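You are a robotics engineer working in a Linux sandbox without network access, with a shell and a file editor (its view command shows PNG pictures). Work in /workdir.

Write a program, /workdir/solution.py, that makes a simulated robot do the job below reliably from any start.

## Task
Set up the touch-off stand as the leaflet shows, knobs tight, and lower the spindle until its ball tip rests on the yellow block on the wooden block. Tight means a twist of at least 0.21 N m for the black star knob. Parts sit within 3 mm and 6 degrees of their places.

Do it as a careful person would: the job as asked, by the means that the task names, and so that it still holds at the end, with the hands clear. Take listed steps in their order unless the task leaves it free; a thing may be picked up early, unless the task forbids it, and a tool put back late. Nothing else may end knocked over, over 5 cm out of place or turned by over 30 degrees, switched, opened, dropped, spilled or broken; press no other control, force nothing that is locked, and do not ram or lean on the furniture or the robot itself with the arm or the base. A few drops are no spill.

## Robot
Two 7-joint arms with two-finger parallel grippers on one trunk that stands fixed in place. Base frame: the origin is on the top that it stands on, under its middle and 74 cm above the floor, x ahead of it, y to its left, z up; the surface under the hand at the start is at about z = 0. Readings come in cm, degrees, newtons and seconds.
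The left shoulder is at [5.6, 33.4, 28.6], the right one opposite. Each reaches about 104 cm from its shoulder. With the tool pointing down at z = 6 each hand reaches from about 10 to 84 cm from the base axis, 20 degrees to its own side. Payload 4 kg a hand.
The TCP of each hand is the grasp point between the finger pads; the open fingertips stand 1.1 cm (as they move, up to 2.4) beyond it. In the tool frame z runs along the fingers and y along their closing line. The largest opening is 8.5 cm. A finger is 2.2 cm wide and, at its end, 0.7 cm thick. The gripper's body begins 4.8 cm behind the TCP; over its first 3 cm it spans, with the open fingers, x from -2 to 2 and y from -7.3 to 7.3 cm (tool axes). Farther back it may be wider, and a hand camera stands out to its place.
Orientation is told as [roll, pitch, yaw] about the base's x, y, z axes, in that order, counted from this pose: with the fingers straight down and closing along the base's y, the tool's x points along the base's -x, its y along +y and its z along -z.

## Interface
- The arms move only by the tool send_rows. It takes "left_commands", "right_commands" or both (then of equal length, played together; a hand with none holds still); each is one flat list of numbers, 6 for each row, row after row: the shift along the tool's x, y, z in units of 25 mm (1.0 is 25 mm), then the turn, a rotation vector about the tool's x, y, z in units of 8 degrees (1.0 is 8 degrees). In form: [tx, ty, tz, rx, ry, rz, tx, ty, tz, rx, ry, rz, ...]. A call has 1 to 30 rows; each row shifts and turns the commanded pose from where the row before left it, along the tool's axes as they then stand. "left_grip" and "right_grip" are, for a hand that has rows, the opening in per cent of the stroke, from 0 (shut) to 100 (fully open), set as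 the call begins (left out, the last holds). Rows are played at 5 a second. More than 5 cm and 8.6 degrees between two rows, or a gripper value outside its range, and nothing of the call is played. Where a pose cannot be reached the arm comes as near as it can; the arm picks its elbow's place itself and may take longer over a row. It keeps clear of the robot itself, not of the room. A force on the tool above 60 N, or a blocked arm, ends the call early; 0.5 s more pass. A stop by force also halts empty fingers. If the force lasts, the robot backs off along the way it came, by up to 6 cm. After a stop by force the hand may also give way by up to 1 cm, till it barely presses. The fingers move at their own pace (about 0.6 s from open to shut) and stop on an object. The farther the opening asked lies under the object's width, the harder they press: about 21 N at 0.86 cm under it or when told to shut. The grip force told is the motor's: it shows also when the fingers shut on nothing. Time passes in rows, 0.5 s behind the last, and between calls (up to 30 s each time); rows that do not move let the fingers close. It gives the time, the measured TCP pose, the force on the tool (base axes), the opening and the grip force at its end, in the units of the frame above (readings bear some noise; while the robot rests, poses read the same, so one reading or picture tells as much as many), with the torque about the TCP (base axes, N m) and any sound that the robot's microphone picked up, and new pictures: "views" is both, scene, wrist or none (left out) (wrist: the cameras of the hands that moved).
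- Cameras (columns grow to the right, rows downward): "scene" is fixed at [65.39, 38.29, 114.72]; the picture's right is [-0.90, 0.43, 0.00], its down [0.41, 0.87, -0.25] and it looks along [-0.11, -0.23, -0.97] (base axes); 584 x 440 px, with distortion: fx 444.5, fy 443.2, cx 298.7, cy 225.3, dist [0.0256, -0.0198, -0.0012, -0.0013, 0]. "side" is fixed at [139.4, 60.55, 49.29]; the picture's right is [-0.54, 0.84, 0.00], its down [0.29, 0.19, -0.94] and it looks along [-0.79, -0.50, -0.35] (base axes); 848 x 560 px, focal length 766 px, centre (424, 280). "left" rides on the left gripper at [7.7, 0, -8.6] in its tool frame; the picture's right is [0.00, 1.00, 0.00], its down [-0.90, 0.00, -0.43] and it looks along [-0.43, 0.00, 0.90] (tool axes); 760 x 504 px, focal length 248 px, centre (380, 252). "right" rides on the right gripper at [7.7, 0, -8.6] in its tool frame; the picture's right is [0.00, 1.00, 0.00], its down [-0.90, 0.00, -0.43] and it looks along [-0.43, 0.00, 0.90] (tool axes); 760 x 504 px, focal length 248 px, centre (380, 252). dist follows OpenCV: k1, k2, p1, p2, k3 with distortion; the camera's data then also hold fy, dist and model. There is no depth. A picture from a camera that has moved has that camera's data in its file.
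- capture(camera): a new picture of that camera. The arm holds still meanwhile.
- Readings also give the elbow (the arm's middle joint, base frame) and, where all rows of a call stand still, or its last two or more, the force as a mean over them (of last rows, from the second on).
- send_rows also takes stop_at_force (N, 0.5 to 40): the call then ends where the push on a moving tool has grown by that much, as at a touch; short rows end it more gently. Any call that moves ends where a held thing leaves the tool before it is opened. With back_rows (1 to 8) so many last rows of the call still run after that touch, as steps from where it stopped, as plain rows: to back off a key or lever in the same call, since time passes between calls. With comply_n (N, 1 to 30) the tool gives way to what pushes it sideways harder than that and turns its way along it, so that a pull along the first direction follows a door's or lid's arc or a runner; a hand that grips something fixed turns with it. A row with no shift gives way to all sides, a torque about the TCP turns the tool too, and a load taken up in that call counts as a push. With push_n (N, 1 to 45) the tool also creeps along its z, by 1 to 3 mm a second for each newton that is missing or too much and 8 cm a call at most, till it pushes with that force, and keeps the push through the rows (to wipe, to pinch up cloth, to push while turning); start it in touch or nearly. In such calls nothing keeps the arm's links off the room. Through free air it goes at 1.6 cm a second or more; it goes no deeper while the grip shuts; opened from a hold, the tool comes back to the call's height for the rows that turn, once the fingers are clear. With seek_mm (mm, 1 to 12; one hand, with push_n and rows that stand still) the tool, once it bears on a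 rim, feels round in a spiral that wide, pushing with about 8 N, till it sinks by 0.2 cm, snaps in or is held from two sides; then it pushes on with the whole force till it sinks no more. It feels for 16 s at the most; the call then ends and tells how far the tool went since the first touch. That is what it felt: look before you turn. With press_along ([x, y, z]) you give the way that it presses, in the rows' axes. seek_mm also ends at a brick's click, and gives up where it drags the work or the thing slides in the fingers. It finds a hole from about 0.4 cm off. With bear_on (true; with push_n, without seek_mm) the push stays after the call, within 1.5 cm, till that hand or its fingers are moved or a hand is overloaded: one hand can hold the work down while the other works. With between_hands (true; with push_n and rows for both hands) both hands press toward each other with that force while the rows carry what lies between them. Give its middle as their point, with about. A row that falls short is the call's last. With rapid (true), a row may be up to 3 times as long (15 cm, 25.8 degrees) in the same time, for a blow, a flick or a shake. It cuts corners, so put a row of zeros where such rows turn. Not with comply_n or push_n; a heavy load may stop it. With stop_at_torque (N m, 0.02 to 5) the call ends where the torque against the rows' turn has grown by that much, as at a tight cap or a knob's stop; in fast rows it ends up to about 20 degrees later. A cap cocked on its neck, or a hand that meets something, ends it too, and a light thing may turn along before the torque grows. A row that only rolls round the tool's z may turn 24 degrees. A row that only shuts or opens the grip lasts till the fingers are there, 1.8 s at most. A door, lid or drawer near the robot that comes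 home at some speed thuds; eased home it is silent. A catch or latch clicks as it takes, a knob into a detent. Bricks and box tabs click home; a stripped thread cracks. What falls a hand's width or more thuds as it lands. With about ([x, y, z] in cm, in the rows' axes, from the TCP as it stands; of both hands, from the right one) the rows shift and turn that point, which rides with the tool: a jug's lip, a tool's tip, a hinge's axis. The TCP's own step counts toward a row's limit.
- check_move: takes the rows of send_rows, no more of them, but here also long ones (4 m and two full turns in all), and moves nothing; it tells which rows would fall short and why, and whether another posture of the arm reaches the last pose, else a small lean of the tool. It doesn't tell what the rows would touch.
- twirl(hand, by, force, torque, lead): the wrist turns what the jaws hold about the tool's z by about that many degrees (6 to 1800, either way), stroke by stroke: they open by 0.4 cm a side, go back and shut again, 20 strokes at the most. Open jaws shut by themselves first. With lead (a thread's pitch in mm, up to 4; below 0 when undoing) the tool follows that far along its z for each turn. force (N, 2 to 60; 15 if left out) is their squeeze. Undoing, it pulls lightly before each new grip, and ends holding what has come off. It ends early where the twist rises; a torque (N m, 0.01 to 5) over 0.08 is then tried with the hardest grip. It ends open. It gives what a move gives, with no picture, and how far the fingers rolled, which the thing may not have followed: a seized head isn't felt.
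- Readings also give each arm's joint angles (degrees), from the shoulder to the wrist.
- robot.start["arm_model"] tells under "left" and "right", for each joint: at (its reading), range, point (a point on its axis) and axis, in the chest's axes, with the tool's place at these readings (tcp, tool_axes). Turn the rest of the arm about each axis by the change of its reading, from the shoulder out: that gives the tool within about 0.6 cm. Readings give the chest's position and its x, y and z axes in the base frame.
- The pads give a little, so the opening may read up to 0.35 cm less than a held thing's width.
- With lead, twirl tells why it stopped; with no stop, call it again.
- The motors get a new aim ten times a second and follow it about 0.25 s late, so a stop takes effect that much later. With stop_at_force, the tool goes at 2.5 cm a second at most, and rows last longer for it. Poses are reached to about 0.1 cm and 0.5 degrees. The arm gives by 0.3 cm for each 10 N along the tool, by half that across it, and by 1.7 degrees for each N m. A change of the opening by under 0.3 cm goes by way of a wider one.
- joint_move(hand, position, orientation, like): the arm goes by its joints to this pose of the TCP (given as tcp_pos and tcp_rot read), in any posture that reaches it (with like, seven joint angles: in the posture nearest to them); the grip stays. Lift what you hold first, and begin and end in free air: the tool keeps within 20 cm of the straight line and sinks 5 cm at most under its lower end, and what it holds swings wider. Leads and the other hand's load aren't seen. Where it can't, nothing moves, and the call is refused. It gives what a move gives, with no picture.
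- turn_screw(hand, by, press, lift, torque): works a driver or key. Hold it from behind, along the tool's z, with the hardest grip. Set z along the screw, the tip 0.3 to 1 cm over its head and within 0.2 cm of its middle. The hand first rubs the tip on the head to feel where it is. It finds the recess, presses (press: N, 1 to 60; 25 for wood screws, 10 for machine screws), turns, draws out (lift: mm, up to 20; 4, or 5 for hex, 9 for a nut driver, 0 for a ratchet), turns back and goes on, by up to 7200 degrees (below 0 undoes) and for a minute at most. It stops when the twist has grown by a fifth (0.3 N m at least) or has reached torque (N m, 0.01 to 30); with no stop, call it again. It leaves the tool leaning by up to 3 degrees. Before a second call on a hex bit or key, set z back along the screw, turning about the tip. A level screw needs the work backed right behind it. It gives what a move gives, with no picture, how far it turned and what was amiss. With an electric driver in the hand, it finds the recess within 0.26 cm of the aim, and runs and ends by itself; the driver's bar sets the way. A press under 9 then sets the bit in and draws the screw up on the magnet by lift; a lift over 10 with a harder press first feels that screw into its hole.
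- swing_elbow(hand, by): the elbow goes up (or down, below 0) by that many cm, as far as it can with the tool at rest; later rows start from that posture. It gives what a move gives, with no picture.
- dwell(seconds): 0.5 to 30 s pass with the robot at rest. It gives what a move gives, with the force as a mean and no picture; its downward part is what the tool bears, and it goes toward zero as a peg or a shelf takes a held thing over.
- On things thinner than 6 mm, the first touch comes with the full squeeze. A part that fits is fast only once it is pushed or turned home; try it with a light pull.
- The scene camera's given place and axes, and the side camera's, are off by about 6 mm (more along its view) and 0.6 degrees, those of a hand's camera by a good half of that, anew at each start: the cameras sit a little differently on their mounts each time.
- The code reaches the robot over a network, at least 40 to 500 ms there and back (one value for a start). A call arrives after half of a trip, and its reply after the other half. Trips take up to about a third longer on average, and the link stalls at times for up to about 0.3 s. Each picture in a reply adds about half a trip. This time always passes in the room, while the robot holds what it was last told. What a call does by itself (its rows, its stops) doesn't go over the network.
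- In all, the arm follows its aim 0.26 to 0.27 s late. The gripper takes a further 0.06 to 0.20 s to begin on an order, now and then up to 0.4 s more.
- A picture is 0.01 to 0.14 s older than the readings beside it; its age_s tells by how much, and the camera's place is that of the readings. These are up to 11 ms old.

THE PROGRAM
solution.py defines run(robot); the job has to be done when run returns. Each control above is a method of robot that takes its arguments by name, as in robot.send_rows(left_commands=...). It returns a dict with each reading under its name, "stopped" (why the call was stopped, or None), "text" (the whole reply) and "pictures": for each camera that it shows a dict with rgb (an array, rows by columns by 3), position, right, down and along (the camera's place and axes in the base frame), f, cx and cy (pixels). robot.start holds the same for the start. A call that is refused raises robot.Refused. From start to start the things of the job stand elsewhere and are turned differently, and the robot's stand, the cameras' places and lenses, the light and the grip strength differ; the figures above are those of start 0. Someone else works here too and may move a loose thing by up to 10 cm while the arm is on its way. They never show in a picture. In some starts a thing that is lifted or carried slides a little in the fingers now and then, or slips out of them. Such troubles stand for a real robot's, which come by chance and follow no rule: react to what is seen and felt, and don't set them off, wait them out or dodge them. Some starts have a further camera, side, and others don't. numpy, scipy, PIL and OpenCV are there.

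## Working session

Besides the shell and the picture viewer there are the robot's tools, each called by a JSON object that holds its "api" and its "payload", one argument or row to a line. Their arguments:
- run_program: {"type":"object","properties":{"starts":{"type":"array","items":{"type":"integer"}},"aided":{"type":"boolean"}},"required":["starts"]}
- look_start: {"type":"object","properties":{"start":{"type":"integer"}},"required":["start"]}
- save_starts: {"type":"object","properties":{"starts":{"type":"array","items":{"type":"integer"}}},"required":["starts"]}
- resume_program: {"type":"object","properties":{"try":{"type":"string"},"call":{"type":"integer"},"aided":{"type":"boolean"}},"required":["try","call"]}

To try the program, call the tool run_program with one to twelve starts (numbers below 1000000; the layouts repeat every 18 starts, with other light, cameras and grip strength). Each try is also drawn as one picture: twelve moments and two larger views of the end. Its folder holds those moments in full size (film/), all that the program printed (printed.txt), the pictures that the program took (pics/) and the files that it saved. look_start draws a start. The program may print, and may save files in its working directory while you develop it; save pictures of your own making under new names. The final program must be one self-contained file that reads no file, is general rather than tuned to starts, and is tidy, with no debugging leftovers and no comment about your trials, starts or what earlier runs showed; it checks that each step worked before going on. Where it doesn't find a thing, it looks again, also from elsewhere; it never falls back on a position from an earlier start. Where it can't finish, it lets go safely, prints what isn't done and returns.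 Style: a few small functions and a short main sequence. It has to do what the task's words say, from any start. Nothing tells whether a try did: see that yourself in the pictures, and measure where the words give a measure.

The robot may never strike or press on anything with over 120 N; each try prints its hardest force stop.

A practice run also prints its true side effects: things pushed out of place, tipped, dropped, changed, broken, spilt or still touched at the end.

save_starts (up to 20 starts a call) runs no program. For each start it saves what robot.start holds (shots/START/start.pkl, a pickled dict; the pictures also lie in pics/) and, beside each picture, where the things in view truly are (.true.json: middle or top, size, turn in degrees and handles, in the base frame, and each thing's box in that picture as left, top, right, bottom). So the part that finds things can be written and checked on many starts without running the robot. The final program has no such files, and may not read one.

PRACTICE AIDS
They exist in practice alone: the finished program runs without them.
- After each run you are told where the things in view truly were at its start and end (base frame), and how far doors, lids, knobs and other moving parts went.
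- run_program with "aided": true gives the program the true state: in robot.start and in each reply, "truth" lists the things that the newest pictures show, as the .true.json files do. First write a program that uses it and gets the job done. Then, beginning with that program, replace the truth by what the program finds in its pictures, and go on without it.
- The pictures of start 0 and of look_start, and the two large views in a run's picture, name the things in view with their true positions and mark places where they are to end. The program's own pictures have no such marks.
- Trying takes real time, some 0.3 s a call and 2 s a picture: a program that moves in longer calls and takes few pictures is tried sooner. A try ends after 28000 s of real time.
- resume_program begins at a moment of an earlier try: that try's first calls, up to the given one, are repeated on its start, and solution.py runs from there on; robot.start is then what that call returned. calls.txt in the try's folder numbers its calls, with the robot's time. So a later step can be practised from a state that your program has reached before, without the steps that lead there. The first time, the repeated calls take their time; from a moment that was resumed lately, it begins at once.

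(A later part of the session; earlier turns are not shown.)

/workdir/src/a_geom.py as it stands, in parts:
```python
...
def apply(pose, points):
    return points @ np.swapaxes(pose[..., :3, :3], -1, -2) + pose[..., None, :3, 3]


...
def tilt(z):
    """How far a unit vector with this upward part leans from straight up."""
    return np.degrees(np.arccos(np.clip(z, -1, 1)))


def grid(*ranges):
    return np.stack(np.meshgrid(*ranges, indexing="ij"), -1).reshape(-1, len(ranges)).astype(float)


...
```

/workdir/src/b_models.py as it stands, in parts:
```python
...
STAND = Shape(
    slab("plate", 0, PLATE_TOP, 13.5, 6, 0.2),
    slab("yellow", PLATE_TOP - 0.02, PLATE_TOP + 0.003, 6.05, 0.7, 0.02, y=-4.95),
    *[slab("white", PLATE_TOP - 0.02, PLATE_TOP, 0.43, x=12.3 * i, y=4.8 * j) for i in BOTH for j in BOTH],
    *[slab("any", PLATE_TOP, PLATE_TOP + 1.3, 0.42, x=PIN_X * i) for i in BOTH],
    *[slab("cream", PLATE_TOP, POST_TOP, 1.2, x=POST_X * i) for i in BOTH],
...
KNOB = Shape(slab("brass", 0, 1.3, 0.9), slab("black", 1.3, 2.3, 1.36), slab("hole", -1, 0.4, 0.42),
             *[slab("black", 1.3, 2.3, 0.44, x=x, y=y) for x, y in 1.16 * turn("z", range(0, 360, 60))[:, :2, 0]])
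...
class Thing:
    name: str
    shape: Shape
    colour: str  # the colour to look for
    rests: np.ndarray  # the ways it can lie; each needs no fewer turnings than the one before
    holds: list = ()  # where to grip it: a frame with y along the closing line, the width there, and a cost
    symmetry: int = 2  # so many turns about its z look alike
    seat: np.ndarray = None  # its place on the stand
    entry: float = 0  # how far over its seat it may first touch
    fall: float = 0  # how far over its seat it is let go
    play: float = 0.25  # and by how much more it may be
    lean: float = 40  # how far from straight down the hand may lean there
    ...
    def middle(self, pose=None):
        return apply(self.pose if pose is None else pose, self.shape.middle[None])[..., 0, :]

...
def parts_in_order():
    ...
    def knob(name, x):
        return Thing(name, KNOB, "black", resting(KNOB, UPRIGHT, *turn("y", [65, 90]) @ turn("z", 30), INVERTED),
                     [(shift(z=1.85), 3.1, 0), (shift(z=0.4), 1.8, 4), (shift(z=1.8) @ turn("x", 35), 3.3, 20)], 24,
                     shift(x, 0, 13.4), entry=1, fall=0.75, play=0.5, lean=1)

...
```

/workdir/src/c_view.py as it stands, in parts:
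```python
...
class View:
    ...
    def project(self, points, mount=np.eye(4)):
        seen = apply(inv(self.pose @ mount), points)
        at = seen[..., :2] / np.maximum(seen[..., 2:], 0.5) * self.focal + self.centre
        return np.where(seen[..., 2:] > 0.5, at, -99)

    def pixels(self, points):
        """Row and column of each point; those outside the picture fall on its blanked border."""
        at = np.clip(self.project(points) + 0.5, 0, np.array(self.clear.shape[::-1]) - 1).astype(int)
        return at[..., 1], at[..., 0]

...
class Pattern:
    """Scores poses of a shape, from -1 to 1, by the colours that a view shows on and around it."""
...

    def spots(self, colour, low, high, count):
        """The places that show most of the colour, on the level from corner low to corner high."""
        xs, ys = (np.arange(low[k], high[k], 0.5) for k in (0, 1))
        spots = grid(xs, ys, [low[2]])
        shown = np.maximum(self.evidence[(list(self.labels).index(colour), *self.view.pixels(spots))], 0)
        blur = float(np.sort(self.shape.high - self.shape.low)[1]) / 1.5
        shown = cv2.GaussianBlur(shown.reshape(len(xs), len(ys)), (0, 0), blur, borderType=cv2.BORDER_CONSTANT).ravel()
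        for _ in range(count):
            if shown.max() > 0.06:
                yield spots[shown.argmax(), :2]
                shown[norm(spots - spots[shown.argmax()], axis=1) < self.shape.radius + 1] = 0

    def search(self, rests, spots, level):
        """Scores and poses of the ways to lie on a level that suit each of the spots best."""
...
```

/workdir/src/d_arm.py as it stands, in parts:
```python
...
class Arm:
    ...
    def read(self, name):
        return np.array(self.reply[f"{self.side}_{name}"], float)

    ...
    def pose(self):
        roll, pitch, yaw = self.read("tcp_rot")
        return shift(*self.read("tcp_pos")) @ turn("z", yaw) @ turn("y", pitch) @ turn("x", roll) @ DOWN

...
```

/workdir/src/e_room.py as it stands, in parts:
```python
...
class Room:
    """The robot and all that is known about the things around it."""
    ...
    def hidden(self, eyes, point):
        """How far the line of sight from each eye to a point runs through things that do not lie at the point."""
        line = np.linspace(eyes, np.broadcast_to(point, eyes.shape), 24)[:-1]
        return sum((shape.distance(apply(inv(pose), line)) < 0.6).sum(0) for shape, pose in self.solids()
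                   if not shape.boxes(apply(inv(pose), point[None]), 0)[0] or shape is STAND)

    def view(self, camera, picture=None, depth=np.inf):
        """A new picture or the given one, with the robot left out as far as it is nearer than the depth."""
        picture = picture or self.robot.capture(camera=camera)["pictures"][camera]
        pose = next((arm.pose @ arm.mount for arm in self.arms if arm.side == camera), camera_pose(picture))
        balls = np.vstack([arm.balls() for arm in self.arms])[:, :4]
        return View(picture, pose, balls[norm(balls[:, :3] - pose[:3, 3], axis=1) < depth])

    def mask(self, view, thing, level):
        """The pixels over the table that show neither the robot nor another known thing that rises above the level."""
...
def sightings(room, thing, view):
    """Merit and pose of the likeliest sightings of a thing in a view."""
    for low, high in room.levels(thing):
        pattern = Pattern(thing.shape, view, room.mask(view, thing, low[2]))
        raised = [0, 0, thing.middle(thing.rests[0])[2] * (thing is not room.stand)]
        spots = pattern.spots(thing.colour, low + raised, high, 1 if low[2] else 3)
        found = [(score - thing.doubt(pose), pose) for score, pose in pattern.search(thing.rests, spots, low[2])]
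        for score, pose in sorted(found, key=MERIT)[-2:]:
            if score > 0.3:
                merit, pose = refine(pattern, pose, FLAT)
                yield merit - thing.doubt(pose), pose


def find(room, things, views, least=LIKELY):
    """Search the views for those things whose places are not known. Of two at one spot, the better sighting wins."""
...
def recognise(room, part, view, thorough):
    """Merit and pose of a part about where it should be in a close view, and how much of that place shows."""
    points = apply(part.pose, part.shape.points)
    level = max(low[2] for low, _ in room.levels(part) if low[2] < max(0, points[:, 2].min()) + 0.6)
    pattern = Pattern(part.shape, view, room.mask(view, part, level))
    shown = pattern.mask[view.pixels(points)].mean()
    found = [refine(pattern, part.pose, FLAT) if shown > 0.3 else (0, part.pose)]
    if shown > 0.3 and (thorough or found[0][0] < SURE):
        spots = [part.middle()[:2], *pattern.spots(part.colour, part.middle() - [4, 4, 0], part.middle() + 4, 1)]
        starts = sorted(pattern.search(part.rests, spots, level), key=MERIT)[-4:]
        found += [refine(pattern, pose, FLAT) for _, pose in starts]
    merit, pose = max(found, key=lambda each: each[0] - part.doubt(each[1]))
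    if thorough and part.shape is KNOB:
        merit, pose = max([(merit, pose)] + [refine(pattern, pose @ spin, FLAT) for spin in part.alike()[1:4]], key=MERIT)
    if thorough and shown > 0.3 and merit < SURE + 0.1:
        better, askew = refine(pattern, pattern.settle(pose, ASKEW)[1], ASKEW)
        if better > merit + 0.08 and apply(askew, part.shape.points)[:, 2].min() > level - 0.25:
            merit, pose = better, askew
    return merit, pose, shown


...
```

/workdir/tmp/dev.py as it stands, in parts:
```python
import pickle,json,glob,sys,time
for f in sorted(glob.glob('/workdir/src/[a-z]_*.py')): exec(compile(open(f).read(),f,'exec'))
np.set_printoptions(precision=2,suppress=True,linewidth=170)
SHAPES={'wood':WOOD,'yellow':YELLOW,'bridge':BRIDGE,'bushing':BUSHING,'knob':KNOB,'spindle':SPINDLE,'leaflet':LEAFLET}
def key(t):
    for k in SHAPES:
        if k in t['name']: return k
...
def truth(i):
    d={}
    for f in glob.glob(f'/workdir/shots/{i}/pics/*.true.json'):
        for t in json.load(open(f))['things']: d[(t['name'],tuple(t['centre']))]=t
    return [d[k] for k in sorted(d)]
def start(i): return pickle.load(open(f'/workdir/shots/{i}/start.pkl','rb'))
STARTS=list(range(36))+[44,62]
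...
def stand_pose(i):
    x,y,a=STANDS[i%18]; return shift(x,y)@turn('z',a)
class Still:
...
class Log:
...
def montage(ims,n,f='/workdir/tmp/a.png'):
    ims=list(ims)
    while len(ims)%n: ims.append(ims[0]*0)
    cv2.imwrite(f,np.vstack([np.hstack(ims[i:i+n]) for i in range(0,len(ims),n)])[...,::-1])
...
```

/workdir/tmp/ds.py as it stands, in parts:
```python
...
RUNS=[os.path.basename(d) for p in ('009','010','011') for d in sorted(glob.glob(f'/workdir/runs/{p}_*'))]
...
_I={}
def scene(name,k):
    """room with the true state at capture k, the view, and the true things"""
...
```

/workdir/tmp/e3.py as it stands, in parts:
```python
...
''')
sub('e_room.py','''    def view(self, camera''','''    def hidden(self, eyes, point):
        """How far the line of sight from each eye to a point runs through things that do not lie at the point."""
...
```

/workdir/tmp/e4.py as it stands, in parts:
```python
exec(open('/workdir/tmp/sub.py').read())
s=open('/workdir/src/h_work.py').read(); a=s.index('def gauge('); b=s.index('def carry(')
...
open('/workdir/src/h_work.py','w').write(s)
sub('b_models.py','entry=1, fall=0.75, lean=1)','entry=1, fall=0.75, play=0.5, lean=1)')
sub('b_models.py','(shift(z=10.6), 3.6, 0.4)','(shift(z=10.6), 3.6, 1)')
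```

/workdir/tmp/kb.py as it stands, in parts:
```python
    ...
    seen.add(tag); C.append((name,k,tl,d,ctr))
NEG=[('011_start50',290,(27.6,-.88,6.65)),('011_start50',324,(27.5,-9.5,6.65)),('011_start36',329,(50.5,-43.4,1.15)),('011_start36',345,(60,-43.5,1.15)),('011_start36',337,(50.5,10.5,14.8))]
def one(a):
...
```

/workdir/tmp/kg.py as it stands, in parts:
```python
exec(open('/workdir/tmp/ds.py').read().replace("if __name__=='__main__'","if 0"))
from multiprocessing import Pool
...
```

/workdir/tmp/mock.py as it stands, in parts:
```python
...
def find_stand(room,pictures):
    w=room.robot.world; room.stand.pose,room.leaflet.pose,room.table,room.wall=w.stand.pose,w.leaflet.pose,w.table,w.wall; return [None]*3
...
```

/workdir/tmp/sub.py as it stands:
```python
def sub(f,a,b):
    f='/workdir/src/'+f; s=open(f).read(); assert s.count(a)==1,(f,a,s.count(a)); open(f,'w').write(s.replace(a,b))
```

```bash
cd /workdir; cat tmp/mock.py tmp/mc.py
```

```text
exec(open('/workdir/tmp/dev.py').read())
import copy
VERBOSE='-v' in sys.argv
class Mock:
    class Refused(Exception): pass
    def __init__(s,i):
        s.start=start(i); s.world=true_room(Still(i),i); s.clock=0; s.hops=0; s.pics=0; s.turns=0; s.gap=9
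        s.q={a.side:a.joints for a in s.world.arms}; s.T={a.side:a.pose for a in s.world.arms}; s.w={'left':8.5,'right':8.5}; s.held={}
        s.A={a.side:a for a in s.world.arms}
    def reply(s,stopped=None,**k):
        r=dict(stopped=stopped,**k)
        for h,a in s.A.items():
            r[h+'_tcp_pos']=s.T[h][:3,3]; r[h+'_joint angles']=s.q[h]*a.signs; r[h+'_grip_width']=s.w[h]
            with warnings.catch_warnings(action='ignore'): r[h+'_tcp_rot']=Rotation.from_matrix((s.T[h]@DOWN)[:3,:3]).as_euler('xyz',degrees=True)
        return r
    def place(s,h,T):
        s.T[h]=T
        if h in s.held: p,rel=s.held[h]; p.pose=T@rel
    def joint_move(s,hand,position,orientation,like):
        q=np.array(like)*s.A[hand].signs; dt=abs(q-s.q[hand]).max()/20+.9; s.clock+=dt; s.hops+=1
        s.q[hand]=q; s.place(hand,s.A[hand].chain(q)[2])
        if VERBOSE: print('      hop',hand,q.round().astype(int),s.T[hand][:3,3].round(),'%.0fs'%dt)
        return s.reply()
    def twirl(s,hand,by,**k):
        s.held.pop(hand,None); s.w[hand]=4.4; s.turns+=1; s.clock+=88
        return s.reply(None if s.turns%2 else 'the torque asked for',**{'fingers rolled':by})
    def send_rows(s,stop_at_force=None,**k):
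        h='left' if 'left_commands' in k else 'right'; rows=np.reshape(k[h+'_commands'],(-1,6))*[2.5,2.5,2.5,8,8,8]
        assert len(rows)<=30 and norm(rows[:,:3],axis=1).max()<5 and norm(rows[:,3:],axis=1).max()<8.6
        s.clock+=.7+max(len(rows)*.2,norm(rows[:,:3],axis=1).sum()/2.5*bool(stop_at_force))
        if h+'_grip' in k:
            s.w_before=s.w[h]; s.w[h]=k[h+"_grip"]*.085
            if s.w[h]>0:
                p=s.held.pop(h,[None])[0]
                if p and apply(p.pose,p.shape.points)[:,2].min()>3 and norm((p.pose-s.world.stand.pose@p.seat)[:3,3])>1: p.pose=shift(z=-apply(p.pose,p.shape.points)[:,2].min())@p.pose
            elif s.w_before>0:
                best=0
                for p in s.world.parts:
                    if norm(p.middle()-s.T[h][:3,3])>12: continue
                    rel=inv(p.pose)@s.T[h]
                    for w in np.arange(s.w_before,max(1,best),-.05):
                        hit=[p.shape.distance(apply(rel,grid(np.linspace(-1.05,1.05,9),[k*w/2],fingertip(w)-np.arange(0.03,3.7,.2)))).min()<0 for k in BOTH]
                        if any(hit):
                            s.w[h]=best=w; s.held[h]=p,inv(rel)
                            if VERBOSE: print('      contact',p.name,w)
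                            break
        if not rows.any(): return s.reply()
        for row in rows:
            T=s.T[h]@motion(row); qs=s.A[h].postures(T); ok=~np.isnan(qs).any(1)
            if not ok.any(): print('      SHORT',h,T[:3,3],s.q[h]); return s.reply()
            s.q[h]=qs[ok][abs(qs[ok]-s.q[h]).max(1).argmin()]; down=T[2,3]<s.T[h][2,3]; s.place(h,T)
            if h in s.held and down:
                p=s.held[h][0]; S=s.world.stand.pose@p.seat; low=apply(p.pose,p.shape.points)[:,2].min()
                floor=S[2,3]+p.fall if norm((p.pose-S)[:2,3])<.3 and p.pose[2,2]>.99 else 0
                if low<floor: s.place(h,shift(z=floor-low)@T); return s.reply('force')
            b=s.world.parts[2]
            if s.w[h]==0:
                tip=(T@shift(z=fingertip(0)))[:3,3]; d=tip[:2]-b.middle()[:2]
                if tip[2]<1.7 and 1<norm(d)<2.2: b.pose=shift(*(d-unit(d)))@b.pose
                elif not down and abs(row[:3]@T[2,:3])<.05 and h not in s.held:
                    for p in s.world.loose():
                        if p is b and norm(d)<2.2: continue
                        way=unit(T[:3,:3]@row[:3])*[1,1,0]
                        for _ in range(30):
                            if p.shape.distance(apply(inv(p.pose),tip[None]+[0,0,.3]))[0]>.7: break
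                            p.pose=shift(*.1*way)@p.pose
                        if (abs(apply(inv(s.world.stand.pose)@p.pose,p.shape.points))[:,:2]>[13.5,6]).any(1).all(): p.pose=shift(z=-apply(p.pose,p.shape.points)[:,2].min())@p.pose
        return s.reply()
def view(room,camera,picture=None,depth=0): room.robot.pics+=picture is None
Room.view=view
def study(room,part,view):
    t=room.robot.world.parts[room.parts.index(part)]; near=norm(t.middle()-part.middle())<3; part.pose=t.pose.copy()
    for p in room.loose(): p.pose=room.robot.world.parts[room.parts.index(p)].pose.copy()
    if not near: raise Trouble('moved')
def find(room,things,views,least=0):
    for p,t in zip(room.parts,room.robot.world.parts):
        if p.pose is None: p.pose=t.pose.copy()
def gauge(room,arm): room.robot.pics+=1
def shows_seated(room,part,view):
    t=room.robot.world.parts[room.parts.index(part)]; return norm((t.pose-room.stand.pose@part.seat)[:3,3])<1
def find_stand(room,pictures):
    w=room.robot.world; room.stand.pose,room.leaflet.pose,room.table,room.wall=w.stand.pose,w.leaflet.pose,w.table,w.wall; return [None]*3
def measure_leaflet(*a): pass
def calibrate(room,arm):
    x, y, _ = room.stand.pose[:3, 3] - arm.shoulder
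    yaws = np.degrees(np.arctan2(y, x)) + 180 - np.copysign(90, arm.joints[6]) * np.array([1, 0, -1])
    points = apply(room.stand.pose, grid((-9, 0, 9), [0], [0]))
    views = [look(room, [arm], point, 22, (yaw - 10, yaw, yaw + 10)) for point, yaw in zip(points, yaws)]
    arm.calibrated=True; return views
def traced(name):
    f=globals()[name]
    def g(room,*a):
        if name=='pick': T=a[0].chain(a[3])[2]; print(f"    pick {a[1].name} {a[0].side} tilt {tilt(-T[2,2]):.0f} t={room.robot.clock:.0f}")
        elif name=='insert': print(f"    insert tilt {tilt(-a[0].pose[2,2]):.0f}",a[0].joints.round().astype(int))
        else: print('   ',name)
        r=f(room,*a)
        if name in ('drag','shove'): print('     ->',room.robot.world.parts[room.parts.index(a[0])].middle())
        return r
    globals()[name]=g
for n in ('lay_down','drag','shove','make_reachable','search')+('pick','insert')*(VERBOSE or '-p' in sys.argv): traced(n)
_ch=cheapest; _cg=choose_grip; _C=[]
def cheapest(*a): r=_ch(*a); _C.append(r[0]); return r
def choose_grip(room,part,aim,spare):
    _C.clear(); t0=time.process_time(); r=_cg(room,part,aim,spare)
    if '-c' in sys.argv: print('       grip',part.name,aim.__name__,spare,np.array(_C),'%.0fs'%(time.process_time()-t0))
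    return r
if __name__=='__main__':
  for i in [int(a) for a in sys.argv[1:] if a[0]!='-']:
    m=Mock(i); t0=time.process_time(); print('start',i); run(m); print(f'  clock {m.clock:.0f} hops {m.hops} pics {m.pics} cpu {time.process_time()-t0:.0f}',flush=True)
import sys
ARGS=sys.argv[1:]; sys.argv=sys.argv[:1]+[a for a in ARGS if a[0]=='-']
src=open('/workdir/tmp/mock.py').read(); exec(src[:src.index("if __name__")])
import io,contextlib
def scenario(seed):
    R=np.random.default_rng(seed); i=int(R.integers(18)); k=int(R.choice([0,1,1,2,3,3,4,4,5,5,5,6,6])); m=Mock(i); w=m.world; room=true_room(m,i)
    for r in (w,room):
        for p in r.parts[:k]: p.pose=r.stand.pose@p.seat; p.seated=True
    p=w.parts[k]; rest=int(R.integers(len(p.rests))); home=p.middle()[:2]
    while True:
        f=R.random(); xy=home+(w.stand.pose[:2,3]-home)*f+R.normal(0,8,2)
        if not ((xy>w.table[0,:2]+3)&(xy<w.table[1,:2]-3)).all(): continue
        loc=apply(inv(w.stand.pose),np.r_[xy,0][None])[0]; z=1.4*(abs(loc[:2])<[13.5,6]).all()
        P=shift(*xy,z)@turn('z',R.random()*360)@p.rests[rest]; pts=apply(shift(z=.02)@P,np.vstack([p.shape.points,p.shape.balls()[:,:3]]))
        if all(sh.distance(apply(inv(T),pts)).min()>0 for sh,T in w.solids(p)+w.wall+[a.solids(a.joints)[0] for a in w.arms]): break
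    if seed>=1000:
        solids=w.solids(p)+w.wall+[a.solids(a.joints)[0] for a in w.arms]; pts=np.vstack([p.shape.points,p.shape.balls()[:,:3]])
        for _ in range(200):
            way=shift(*unit(R.normal(size=2))*.2); Q=P; hit=False
            for n in range(70):
                N=way@Q; c=p.middle(N)[:2]; l=apply(inv(w.stand.pose),np.r_[c,0][None])[0]
                if z and not (abs(l[:2])<[13.5,6]).all() or not ((c>w.table[0,:2]+3)&(c<w.table[1,:2]-3)).all(): break
                if any(sh.distance(apply(inv(T)@shift(z=.02)@N,pts)).min()<0 for sh,T in solids): hit=True; break
                Q=N
            if hit: P=Q; xy=p.middle(P)[:2]; loc=apply(inv(w.stand.pose),np.r_[xy,0][None])[0]; break
    p.pose=P; room.parts[k].pose=P.copy(); room.parts[k].last=p.middle()
    for a in room.arms: a.calibrated=True
    return m,room,room.parts[k],f'{seed}: layout {i} {p.name} rest {rest} at {xy.round()} stand-rel {loc[:2].round(1)}'
def install(room,part):
    fails=0
    for n in range(30):
        try: advance(room,part); fails=0
        except Trouble as t:
            print(t); fails+=1
            if fails>2: break
        if part.seated: break
    return n+1
if __name__=='__main__':
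  N=[int(a) for a in ARGS if a[0]!='-']
  for seed in (range(*N) if '-r' in ARGS else N):
    m,room,part,text=scenario(seed); t0=time.process_time(); out=io.StringIO()
    with contextlib.redirect_stdout(sys.stdout if '-r' not in ARGS else out): n=install(room,part)
    print('ok  ' if part.seated else 'FAIL',text,'steps',n,f'cpu {time.process_time()-t0:.0f}','' if part.seated else out.getvalue().split('\n')[-2:-1],'shoves',out.getvalue().count('shove'),flush=True)
```

```bash
cd /workdir; export OMP_NUM_THREADS=1 OPENBLAS_NUM_THREADS=1; cat > tmp/t50.py <<'E'
exec(open('/workdir/tmp/ds.py').read().replace("if __name__=='__main__'","if 0"))
CASES=[('011_start36',322,(44.1,34.8,1.25)),('011_start40',242,(10.4,-19.6,1.25)),('011_start41',265,(15.7,-18.35,1.5)),('011_start42',380,(33.7,-34.4,1.25)),('011_start45',175,(45.7,-27.4,1.25)),('011_start50',256,(57.1,-31.45,1.5)),('011_start36',360,(44.1,34.8,1.25)),('011_start43',276,(43.6,30.4,1.25)),('011_start42',339,(62.9,-27.4,1.25))]
ims=[]
for name,k,ctr in CASES:
    room,v,true=scene(name,k); p=min([p for p in true if p.shape is KNOB],key=lambda p:norm(p.middle()-ctr)); P=p.pose; p.pose=None; p.last=np.array(ctr)
    pat=Pattern(KNOB,v,room.mask(v,p,0)); low,high=room.table
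    spots=list(pat.spots('black',low+[0,0,1.15],high,12)); print(name,k,[(np.round(s).tolist()) for s in spots],'rank',[i for i,s in enumerate(spots) if norm(s-ctr[:2])<2.5])
    print('   search at truth',[(round(float(s),2),round(tilt(q[2,2]))) for s,q in pat.search(p.rests,[np.array(ctr[:2])],0)])
    ev=pat.evidence[list(pat.labels).index('black')].clip(0)
    im=v.rgb.clip(0,255)*(0.5+.5*pat.mask[...,None]); im[...,0]=np.maximum(im[...,0],ev*255); im=im.astype(np.uint8)
    for i,s in enumerate(spots): cv2.putText(im,str(i),tuple(v.project(np.array([[*s,1.15]]))[0].astype(int).tolist()),0,.6,(0,0,255),2)
    cv2.circle(im,tuple(v.project(np.array([ctr]))[0].astype(int).tolist()),25,(255,255,0),1)
    ims.append(cv2.resize(im,(600,400)))
montage(ims,3)
E
python3 tmp/t50.py
```

```text
011_start36 322 [[52.0, 38.0], [17.0, -40.0], [-8.0, -39.0], [20.0, -40.0], [34.0, 42.0], [44.0, 35.0], [14.0, -40.0], [104.0, -39.0], [98.0, -39.0], [88.0, -39.0], [91.0, -39.0], [-11.0, -40.0]] rank [5]
   search at truth [(0.75, 180)]
011_start40 242 [[-0.0, 21.0], [-4.0, 21.0], [16.0, -11.0], [13.0, -30.0], [12.0, -20.0], [15.0, -18.0], [14.0, -23.0], [2.0, 19.0], [16.0, 0.0], [-8.0, -1.0]] rank [4]
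   search at truth [(0.85, 180)]
011_start41 265 [[34.0, 3.0], [37.0, 6.0], [34.0, -0.0], [16.0, -18.0], [40.0, 8.0], [24.0, 6.0], [14.0, 7.0], [4.0, 8.0], [-12.0, 6.0], [31.0, -3.0]] rank [3]
   search at truth [(0.85, 90)]
011_start42 380 [[44.0, -36.0], [-7.0, 38.0], [10.0, -42.0], [-2.0, -42.0], [2.0, -42.0], [13.0, -42.0], [6.0, -42.0], [27.0, -42.0], [-8.0, -14.0], [16.0, -42.0], [-8.0, 34.0], [34.0, -36.0]] rank [11]
   search at truth [(0.82, 180)]
011_start45 175 [[44.0, 4.0], [14.0, -2.0], [44.0, 0.0], [34.0, 2.0], [12.0, 1.0], [-6.0, -14.0], [45.0, -28.0], [45.0, 7.0], [15.0, -5.0], [0.0, -7.0], [59.0, -14.0], [43.0, -4.0]] rank [6]
   search at truth [(0.85, 180)]
011_start50 256 [[65.0, -18.0], [68.0, -16.0], [62.0, -18.0], [58.0, -20.0], [68.0, -19.0], [70.0, -12.0], [62.0, -15.0], [66.0, -13.0], [58.0, -32.0], [70.0, -6.0], [66.0, -21.0], [44.0, -48.0]] rank [8]
   search at truth [(0.9, 90)]
011_start36 360 [[80.0, 42.0], [76.0, 42.0], [84.0, 42.0], [72.0, 42.0], [69.0, 42.0], [36.0, 42.0], [94.0, 42.0], [62.0, 42.0], [22.0, 42.0], [32.0, 42.0], [87.0, 42.0], [90.0, 42.0]] rank []
   search at truth [(0.78, 180), (0.63, 90)]
011_start43 276 [[-10.0, 14.0], [-6.0, 12.0], [-3.0, 12.0], [-4.0, 28.0], [7.0, 42.0], [0.0, 14.0], [11.0, 42.0], [44.0, 30.0], [15.0, 42.0], [25.0, 42.0], [-12.0, 16.0], [18.0, 42.0]] rank [7]
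   search at truth [(0.82, 180)]
011_start42 339 [[5.0, -42.0], [2.0, -42.0], [14.0, -42.0], [9.0, -42.0], [36.0, -42.0], [-5.0, -42.0], [20.0, -42.0], [24.0, -42.0], [32.0, -42.0], [28.0, -42.0], [42.0, -42.0], [46.0, -42.0]] rank []
   search at truth [(0.64, 180), (0.51, 65), (0.55, 90)]
```

View /workdir/tmp/a.png

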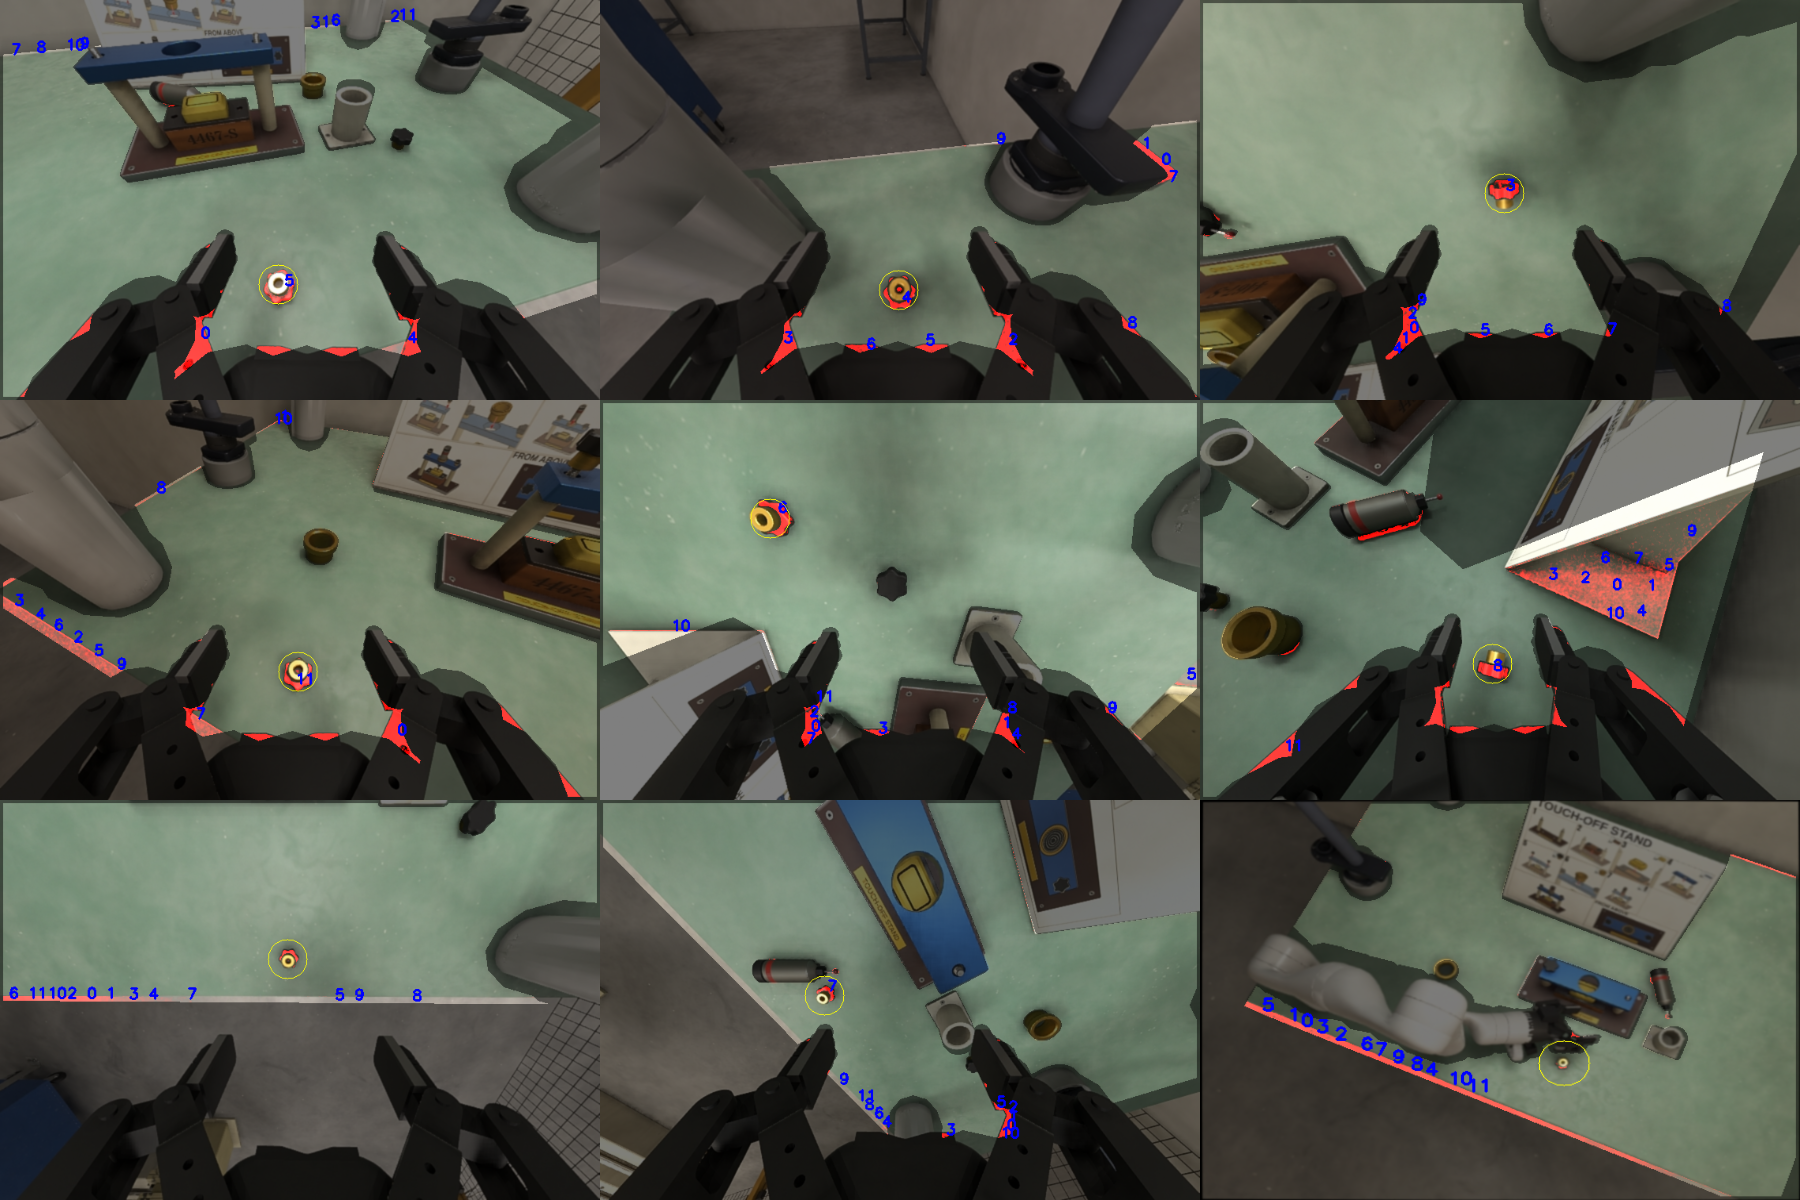

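```bash
cd /workdir; export OMP_NUM_THREADS=1 OPENBLAS_NUM_THREADS=1; cat > tmp/sp.py <<'E'
exec(open('/workdir/tmp/ds.py').read().replace("if __name__=='__main__'","if 0"))
from multiprocessing import Pool
def peaks(shown,spots,radius,ctr,tol):
    shown=shown.ravel().copy()
    for i in range(12):
        j=shown.argmax()
        if shown[j]<=0: break
        if norm(spots[j,:2]-ctr[:2])<tol: return i,float(shown[j])
        shown[norm(spots-spots[j],axis=1)<radius+1]=0
    return 12,0
def one(j):
    name,k=j; room,v,true=scene(name,k); out=[]; (c,),=[_I[name][0].L[k][2]['pictures'].keys()]
    now={key(t) for t in _I[name][0].L[k][2].get('truth') or []}
    for p in true:
        ctr=p.middle()
        if p.seated or apply(p.pose,p.shape.points)[:,2].min()>.8 or key(true[p]) not in now: continue
        if v.clear[v.pixels(apply(p.pose,p.shape.points))].mean()<.8 or room.hidden(v.pose[None,:3,3],ctr)[0]>0: continue
        P=p.pose; p.pose=None; pat=Pattern(p.shape,v,room.mask(v,p,0)); p.pose=P
        low,high=room.table; xs,ys=(np.arange(low[k],high[k],.5) for k in(0,1)); spots=grid(xs,ys,[p.middle(p.rests[0])[2]]); at=v.pixels(spots)
        s=float(np.sort(p.shape.high-p.shape.low)[1])/1.5
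        B=lambda a,s: cv2.GaussianBlur(a.reshape(len(xs),len(ys)).astype(np.float32),(0,0),s,borderType=cv2.BORDER_CONSTANT)
        col=np.maximum(pat.evidence[(list(pat.labels).index(p.colour),*at)],0); ar=pat.evidence[(-1,*at)]; allc=(-ar).clip(0); g=ar.clip(0)
        V={'old':B(col,s),'col*g2':B(col,s)*B(g,2.5*s)**2,'all*g2':B(allc,s)*B(g,2.5*s)**2,'mix*g2':B(allc+col,s)*B(g,2.5*s)**2,'all*g3':B(allc,s)*B(g,2.5*s)**3,'all*g1':B(allc,s)*B(g,2.5*s),'all*g2w':B(allc,s)*B(g,4*s)**2,'all*g2n':B(allc,s)*B(g,1.7*s)**2}
        d=norm(ctr-v.pose[:3,3]); cl=c if c in('scene','side') else 'near' if d<45 else 'far'
        out.append((name,k,p.name.split()[-1] if p.shape is KNOB else p.name,cl,true[p]['tilt'],{n:peaks(m,spots,p.shape.radius,ctr,p.shape.radius*.75+.8) for n,m in V.items()}))
    return out
if __name__=='__main__':
    J=[]
    for name in RUNS:
        caps=Log(name).caps(); J+=[(name,k) for i,(k,c) in enumerate(caps) if i%3==0 or (c in('scene','side') and i%2)]
    print(len(J))
    with Pool(2) as P: out=sum(P.map(one,J,16),[])
    pickle.dump(out,open('/workdir/tmp/sp.pkl','wb'))
    import collections; G=collections.defaultdict(list)
    for name,k,p,cl,tl,r in out: G[(p+('*' if p=='knob' and tl>20 else ''),cl)].append(r)
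    for g in sorted(G): print(f'{g[0]:13s}{g[1]:6s}{len(G[g]):4d}',' '.join(f"{n} {np.mean([r[n][0]<1 for r in G[g]]):.2f}/{np.mean([r[n][0]<3 for r in G[g]]):.2f}" for n in G[g][0]))
E
time python3 tmp/sp.py
```

```text
610
bridge       far     14 old 1.00/1.00 col*g2 0.79/0.93 all*g2 0.79/0.93 mix*g2 0.79/0.93 all*g3 0.07/0.93 all*g1 0.93/1.00 all*g2w 0.93/1.00 all*g2n 0.00/1.00
bridge       near    54 old 1.00/1.00 col*g2 0.67/1.00 all*g2 0.67/1.00 mix*g2 0.67/1.00 all*g3 0.35/1.00 all*g1 0.94/0.98 all*g2w 0.96/1.00 all*g2n 0.04/1.00
bridge       scene   16 old 1.00/1.00 col*g2 0.56/0.94 all*g2 0.56/0.94 mix*g2 0.56/0.94 all*g3 0.19/1.00 all*g1 0.69/1.00 all*g2w 0.94/1.00 all*g2n 0.19/1.00
bridge       side    13 old 1.00/1.00 col*g2 0.38/1.00 all*g2 0.38/1.00 mix*g2 0.38/1.00 all*g3 0.00/1.00 all*g1 0.62/1.00 all*g2w 0.69/1.00 all*g2n 0.00/1.00
bushing      far     47 old 0.74/0.81 col*g2 0.70/0.81 all*g2 0.70/0.81 mix*g2 0.70/0.81 all*g3 0.66/0.81 all*g1 0.74/0.81 all*g2w 0.74/0.81 all*g2n 0.60/0.79
bushing      near    79 old 1.00/1.00 col*g2 0.95/1.00 all*g2 0.95/1.00 mix*g2 0.95/1.00 all*g3 0.95/1.00 all*g1 0.96/1.00 all*g2w 0.97/1.00 all*g2n 0.94/1.00
bushing      scene   54 old 0.94/0.94 col*g2 0.96/0.96 all*g2 0.96/0.96 mix*g2 0.96/0.96 all*g3 0.94/0.96 all*g1 0.96/0.96 all*g2w 0.94/0.96 all*g2n 0.96/0.96
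bushing      side    33 old 0.85/1.00 col*g2 0.73/0.97 all*g2 0.73/0.97 mix*g2 0.73/0.97 all*g3 0.73/0.97 all*g1 0.76/0.97 all*g2w 0.73/0.97 all*g2n 0.48/0.97
knob         far     56 old 0.36/0.55 col*g2 0.86/0.91 all*g2 0.88/0.93 mix*g2 0.88/0.91 all*g3 0.89/0.93 all*g1 0.88/0.95 all*g2w 0.86/0.93 all*g2n 0.82/0.93
knob         near   113 old 0.52/0.80 col*g2 0.96/0.99 all*g2 0.96/0.99 mix*g2 0.96/0.99 all*g3 0.96/0.97 all*g1 0.97/0.98 all*g2w 0.97/0.98 all*g2n 0.95/0.97
knob         scene   57 old 0.56/0.63 col*g2 0.89/1.00 all*g2 0.89/0.95 mix*g2 0.89/1.00 all*g3 0.89/0.95 all*g1 0.93/0.93 all*g2w 0.81/0.93 all*g2n 0.93/0.95
knob         side    51 old 0.41/0.41 col*g2 0.49/0.57 all*g2 0.63/0.76 mix*g2 0.49/0.76 all*g3 0.67/0.75 all*g1 0.49/0.80 all*g2w 0.49/0.86 all*g2n 0.57/0.80
knob*        far     13 old 0.15/0.23 col*g2 0.54/0.62 all*g2 0.85/0.85 mix*g2 0.85/0.92 all*g3 0.85/0.85 all*g1 0.85/0.85 all*g2w 0.85/0.85 all*g2n 0.85/0.92
knob*        near    33 old 0.18/0.45 col*g2 0.91/0.91 all*g2 0.94/0.94 mix*g2 0.94/0.94 all*g3 0.94/0.94 all*g1 0.94/1.00 all*g2w 0.94/1.00 all*g2n 0.94/0.94
knob*        scene   20 old 0.10/0.10 col*g2 0.45/0.70 all*g2 1.00/1.00 mix*g2 0.90/1.00 all*g3 1.00/1.00 all*g1 0.90/1.00 all*g2w 0.75/1.00 all*g2n 1.00/1.00
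knob*        side    26 old 0.46/0.46 col*g2 0.54/0.92 all*g2 0.96/0.96 mix*g2 0.92/0.96 all*g3 0.92/0.96 all*g1 0.96/0.96 all*g2w 0.96/0.96 all*g2n 0.81/0.96
spindle      far     43 old 0.72/0.81 col*g2 0.67/0.79 all*g2 0.63/0.70 mix*g2 0.60/0.74 all*g3 0.56/0.65 all*g1 0.67/0.70 all*g2w 0.67/0.72 all*g2n 0.40/0.63
spindle      near   109 old 0.96/0.98 col*g2 0.94/0.97 all*g2 0.75/0.97 mix*g2 0.86/0.98 all*g3 0.63/0.95 all*g1 0.94/0.98 all*g2w 0.93/0.98 all*g2n 0.49/0.94
spindle      scene   56 old 1.00/1.00 col*g2 1.00/1.00 all*g2 1.00/1.00 mix*g2 1.00/1.00 all*g3 0.98/1.00 all*g1 1.00/1.00 all*g2w 0.98/1.00 all*g2n 0.77/1.00
spindle      side    53 old 0.68/0.98 col*g2 0.64/0.81 all*g2 0.53/0.85 mix*g2 0.42/0.91 all*g3 0.38/0.72 all*g1 0.62/0.98 all*g2w 0.60/0.89 all*g2n 0.38/0.64
wooden block near    45 old 0.98/1.00 col*g2 0.96/1.00 all*g2 0.91/1.00 mix*g2 0.96/1.00 all*g3 0.71/0.93 all*g1 0.96/1.00 all*g2w 0.96/1.00 all*g2n 0.51/0.87
wooden block scene    2 old 1.00/1.00 col*g2 1.00/1.00 all*g2 1.00/1.00 mix*g2 1.00/1.00 all*g3 1.00/1.00 all*g1 1.00/1.00 all*g2w 1.00/1.00 all*g2n 1.00/1.00
wooden block side     3 old 1.00/1.00 col*g2 0.00/1.00 all*g2 0.00/0.00 mix*g2 0.00/1.00 all*g3 0.00/0.00 all*g1 0.67/1.00 all*g2w 1.00/1.00 all*g2n 0.00/0.00
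yellow block far     14 old 1.00/1.00 col*g2 1.00/1.00 all*g2 1.00/1.00 mix*g2 1.00/1.00 all*g3 1.00/1.00 all*g1 1.00/1.00 all*g2w 1.00/1.00 all*g2n 0.57/0.93
yellow block near    50 old 0.98/1.00 col*g2 0.98/1.00 all*g2 0.98/1.00 mix*g2 0.98/1.00 all*g3 0.96/0.98 all*g1 0.98/1.00 all*g2w 0.98/1.00 all*g2n 0.90/1.00
yellow block scene   12 old 1.00/1.00 col*g2 0.92/1.00 all*g2 0.92/1.00 mix*g2 0.92/1.00 all*g3 0.83/1.00 all*g1 1.00/1.00 all*g2w 0.92/1.00 all*g2n 1.00/1.00
yellow block side    13 old 0.92/1.00 col*g2 0.92/1.00 all*g2 0.92/1.00 mix*g2 0.92/1.00 all*g3 0.31/0.92 all*g1 1.00/1.00 all*g2w 0.92/1.00 all*g2n 0.15/0.85
real	2m9.120s
user	3m52.274s
sys	0m16.859s
```

```bash
cd /workdir; export OMP_NUM_THREADS=1 OPENBLAS_NUM_THREADS=1; grep -n "\.colour\b\|spots(" src/*.py; cp -r src tmp/bak/src_012a; python3 - <<'E'
exec(open('tmp/sub.py').read())
sub('c_view.py','''    def spots(self, colour, low, high, count):
        """The places that show most of the colour, on the level from corner low to corner high."""
        xs, ys = (np.arange(low[k], high[k], 0.5) for k in (0, 1))
        spots = grid(xs, ys, [low[2]])
        shown = np.maximum(self.evidence[(list(self.labels).index(colour), *self.view.pixels(spots))], 0)
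        blur = float(np.sort(self.shape.high - self.shape.low)[1]) / 1.5
        shown = cv2.GaussianBlur(shown.reshape(len(xs), len(ys)), (0, 0), blur, borderType=cv2.BORDER_CONSTANT).ravel()
        for _ in range(count):
            if shown.max() > 0.06:
''','''    def spots(self, colours, low, high, count):
        """The places that show most of the colours with bare ground around, on the level from corner low to high."""
        def blurred(labels, scale):
            values = self.evidence[np.isin(self.labels, labels)].max(0, initial=0)[self.view.pixels(spots)]
            width = scale * float(np.sort(self.shape.high - self.shape.low)[1])
            return cv2.GaussianBlur(values.reshape(len(xs), len(ys)), (0, 0), width, borderType=cv2.BORDER_CONSTANT)

        xs, ys = (np.arange(low[k], high[k], 0.5) for k in (0, 1))
        spots = grid(xs, ys, [low[2]])
        shown = (blurred(colours.split(), 0.67) * (blurred("around", 1.7) + 0.05)).ravel()
        for _ in range(count):
            if shown.max() > 0.015:
''')
sub('b_models.py','    colour: str  # the colour to look for','    colours: str  # the colours to look for')
sub('b_models.py','KNOB, "black", resting','KNOB, "black brass", resting')
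sub('e_room.py','spots(thing.colour,','spots(thing.colours,')
sub('e_room.py','spots(part.colour,','spots(part.colours,')
E
grep -l "find_stand\|take_stock" tmp/*.py; sed -n 1,40p tmp/t24.py | head -5
```

```text
src/c_view.py:119:    def spots(self, colour, low, high, count):
src/e_room.py:98:        spots = pattern.spots(thing.colour, low + raised, high, 1 if low[2] else 3)
src/e_room.py:129:        spots = [part.middle()[:2], *pattern.spots(part.colour, part.middle() - [4, 4, 0], part.middle() + 4, 1)]
tmp/mock.py
tmp/t27.py
tmp/t32.py
tmp/t34.py
tmp/tail.py
exec(open('/workdir/tmp/dev.py').read())
g=Log('008_start3'); room=g.room(); rows=[]; n6=0
for k,(n,a,r) in enumerate(g.L):
    if n!='joint_move' or isinstance(r,str): continue
    arm=room.arms[a['hand']=='right']; arm.reply=g.readings(k-1); q0=arm.joints; q1=np.array(a['like'])*arm.signs; arm.reply=r
```

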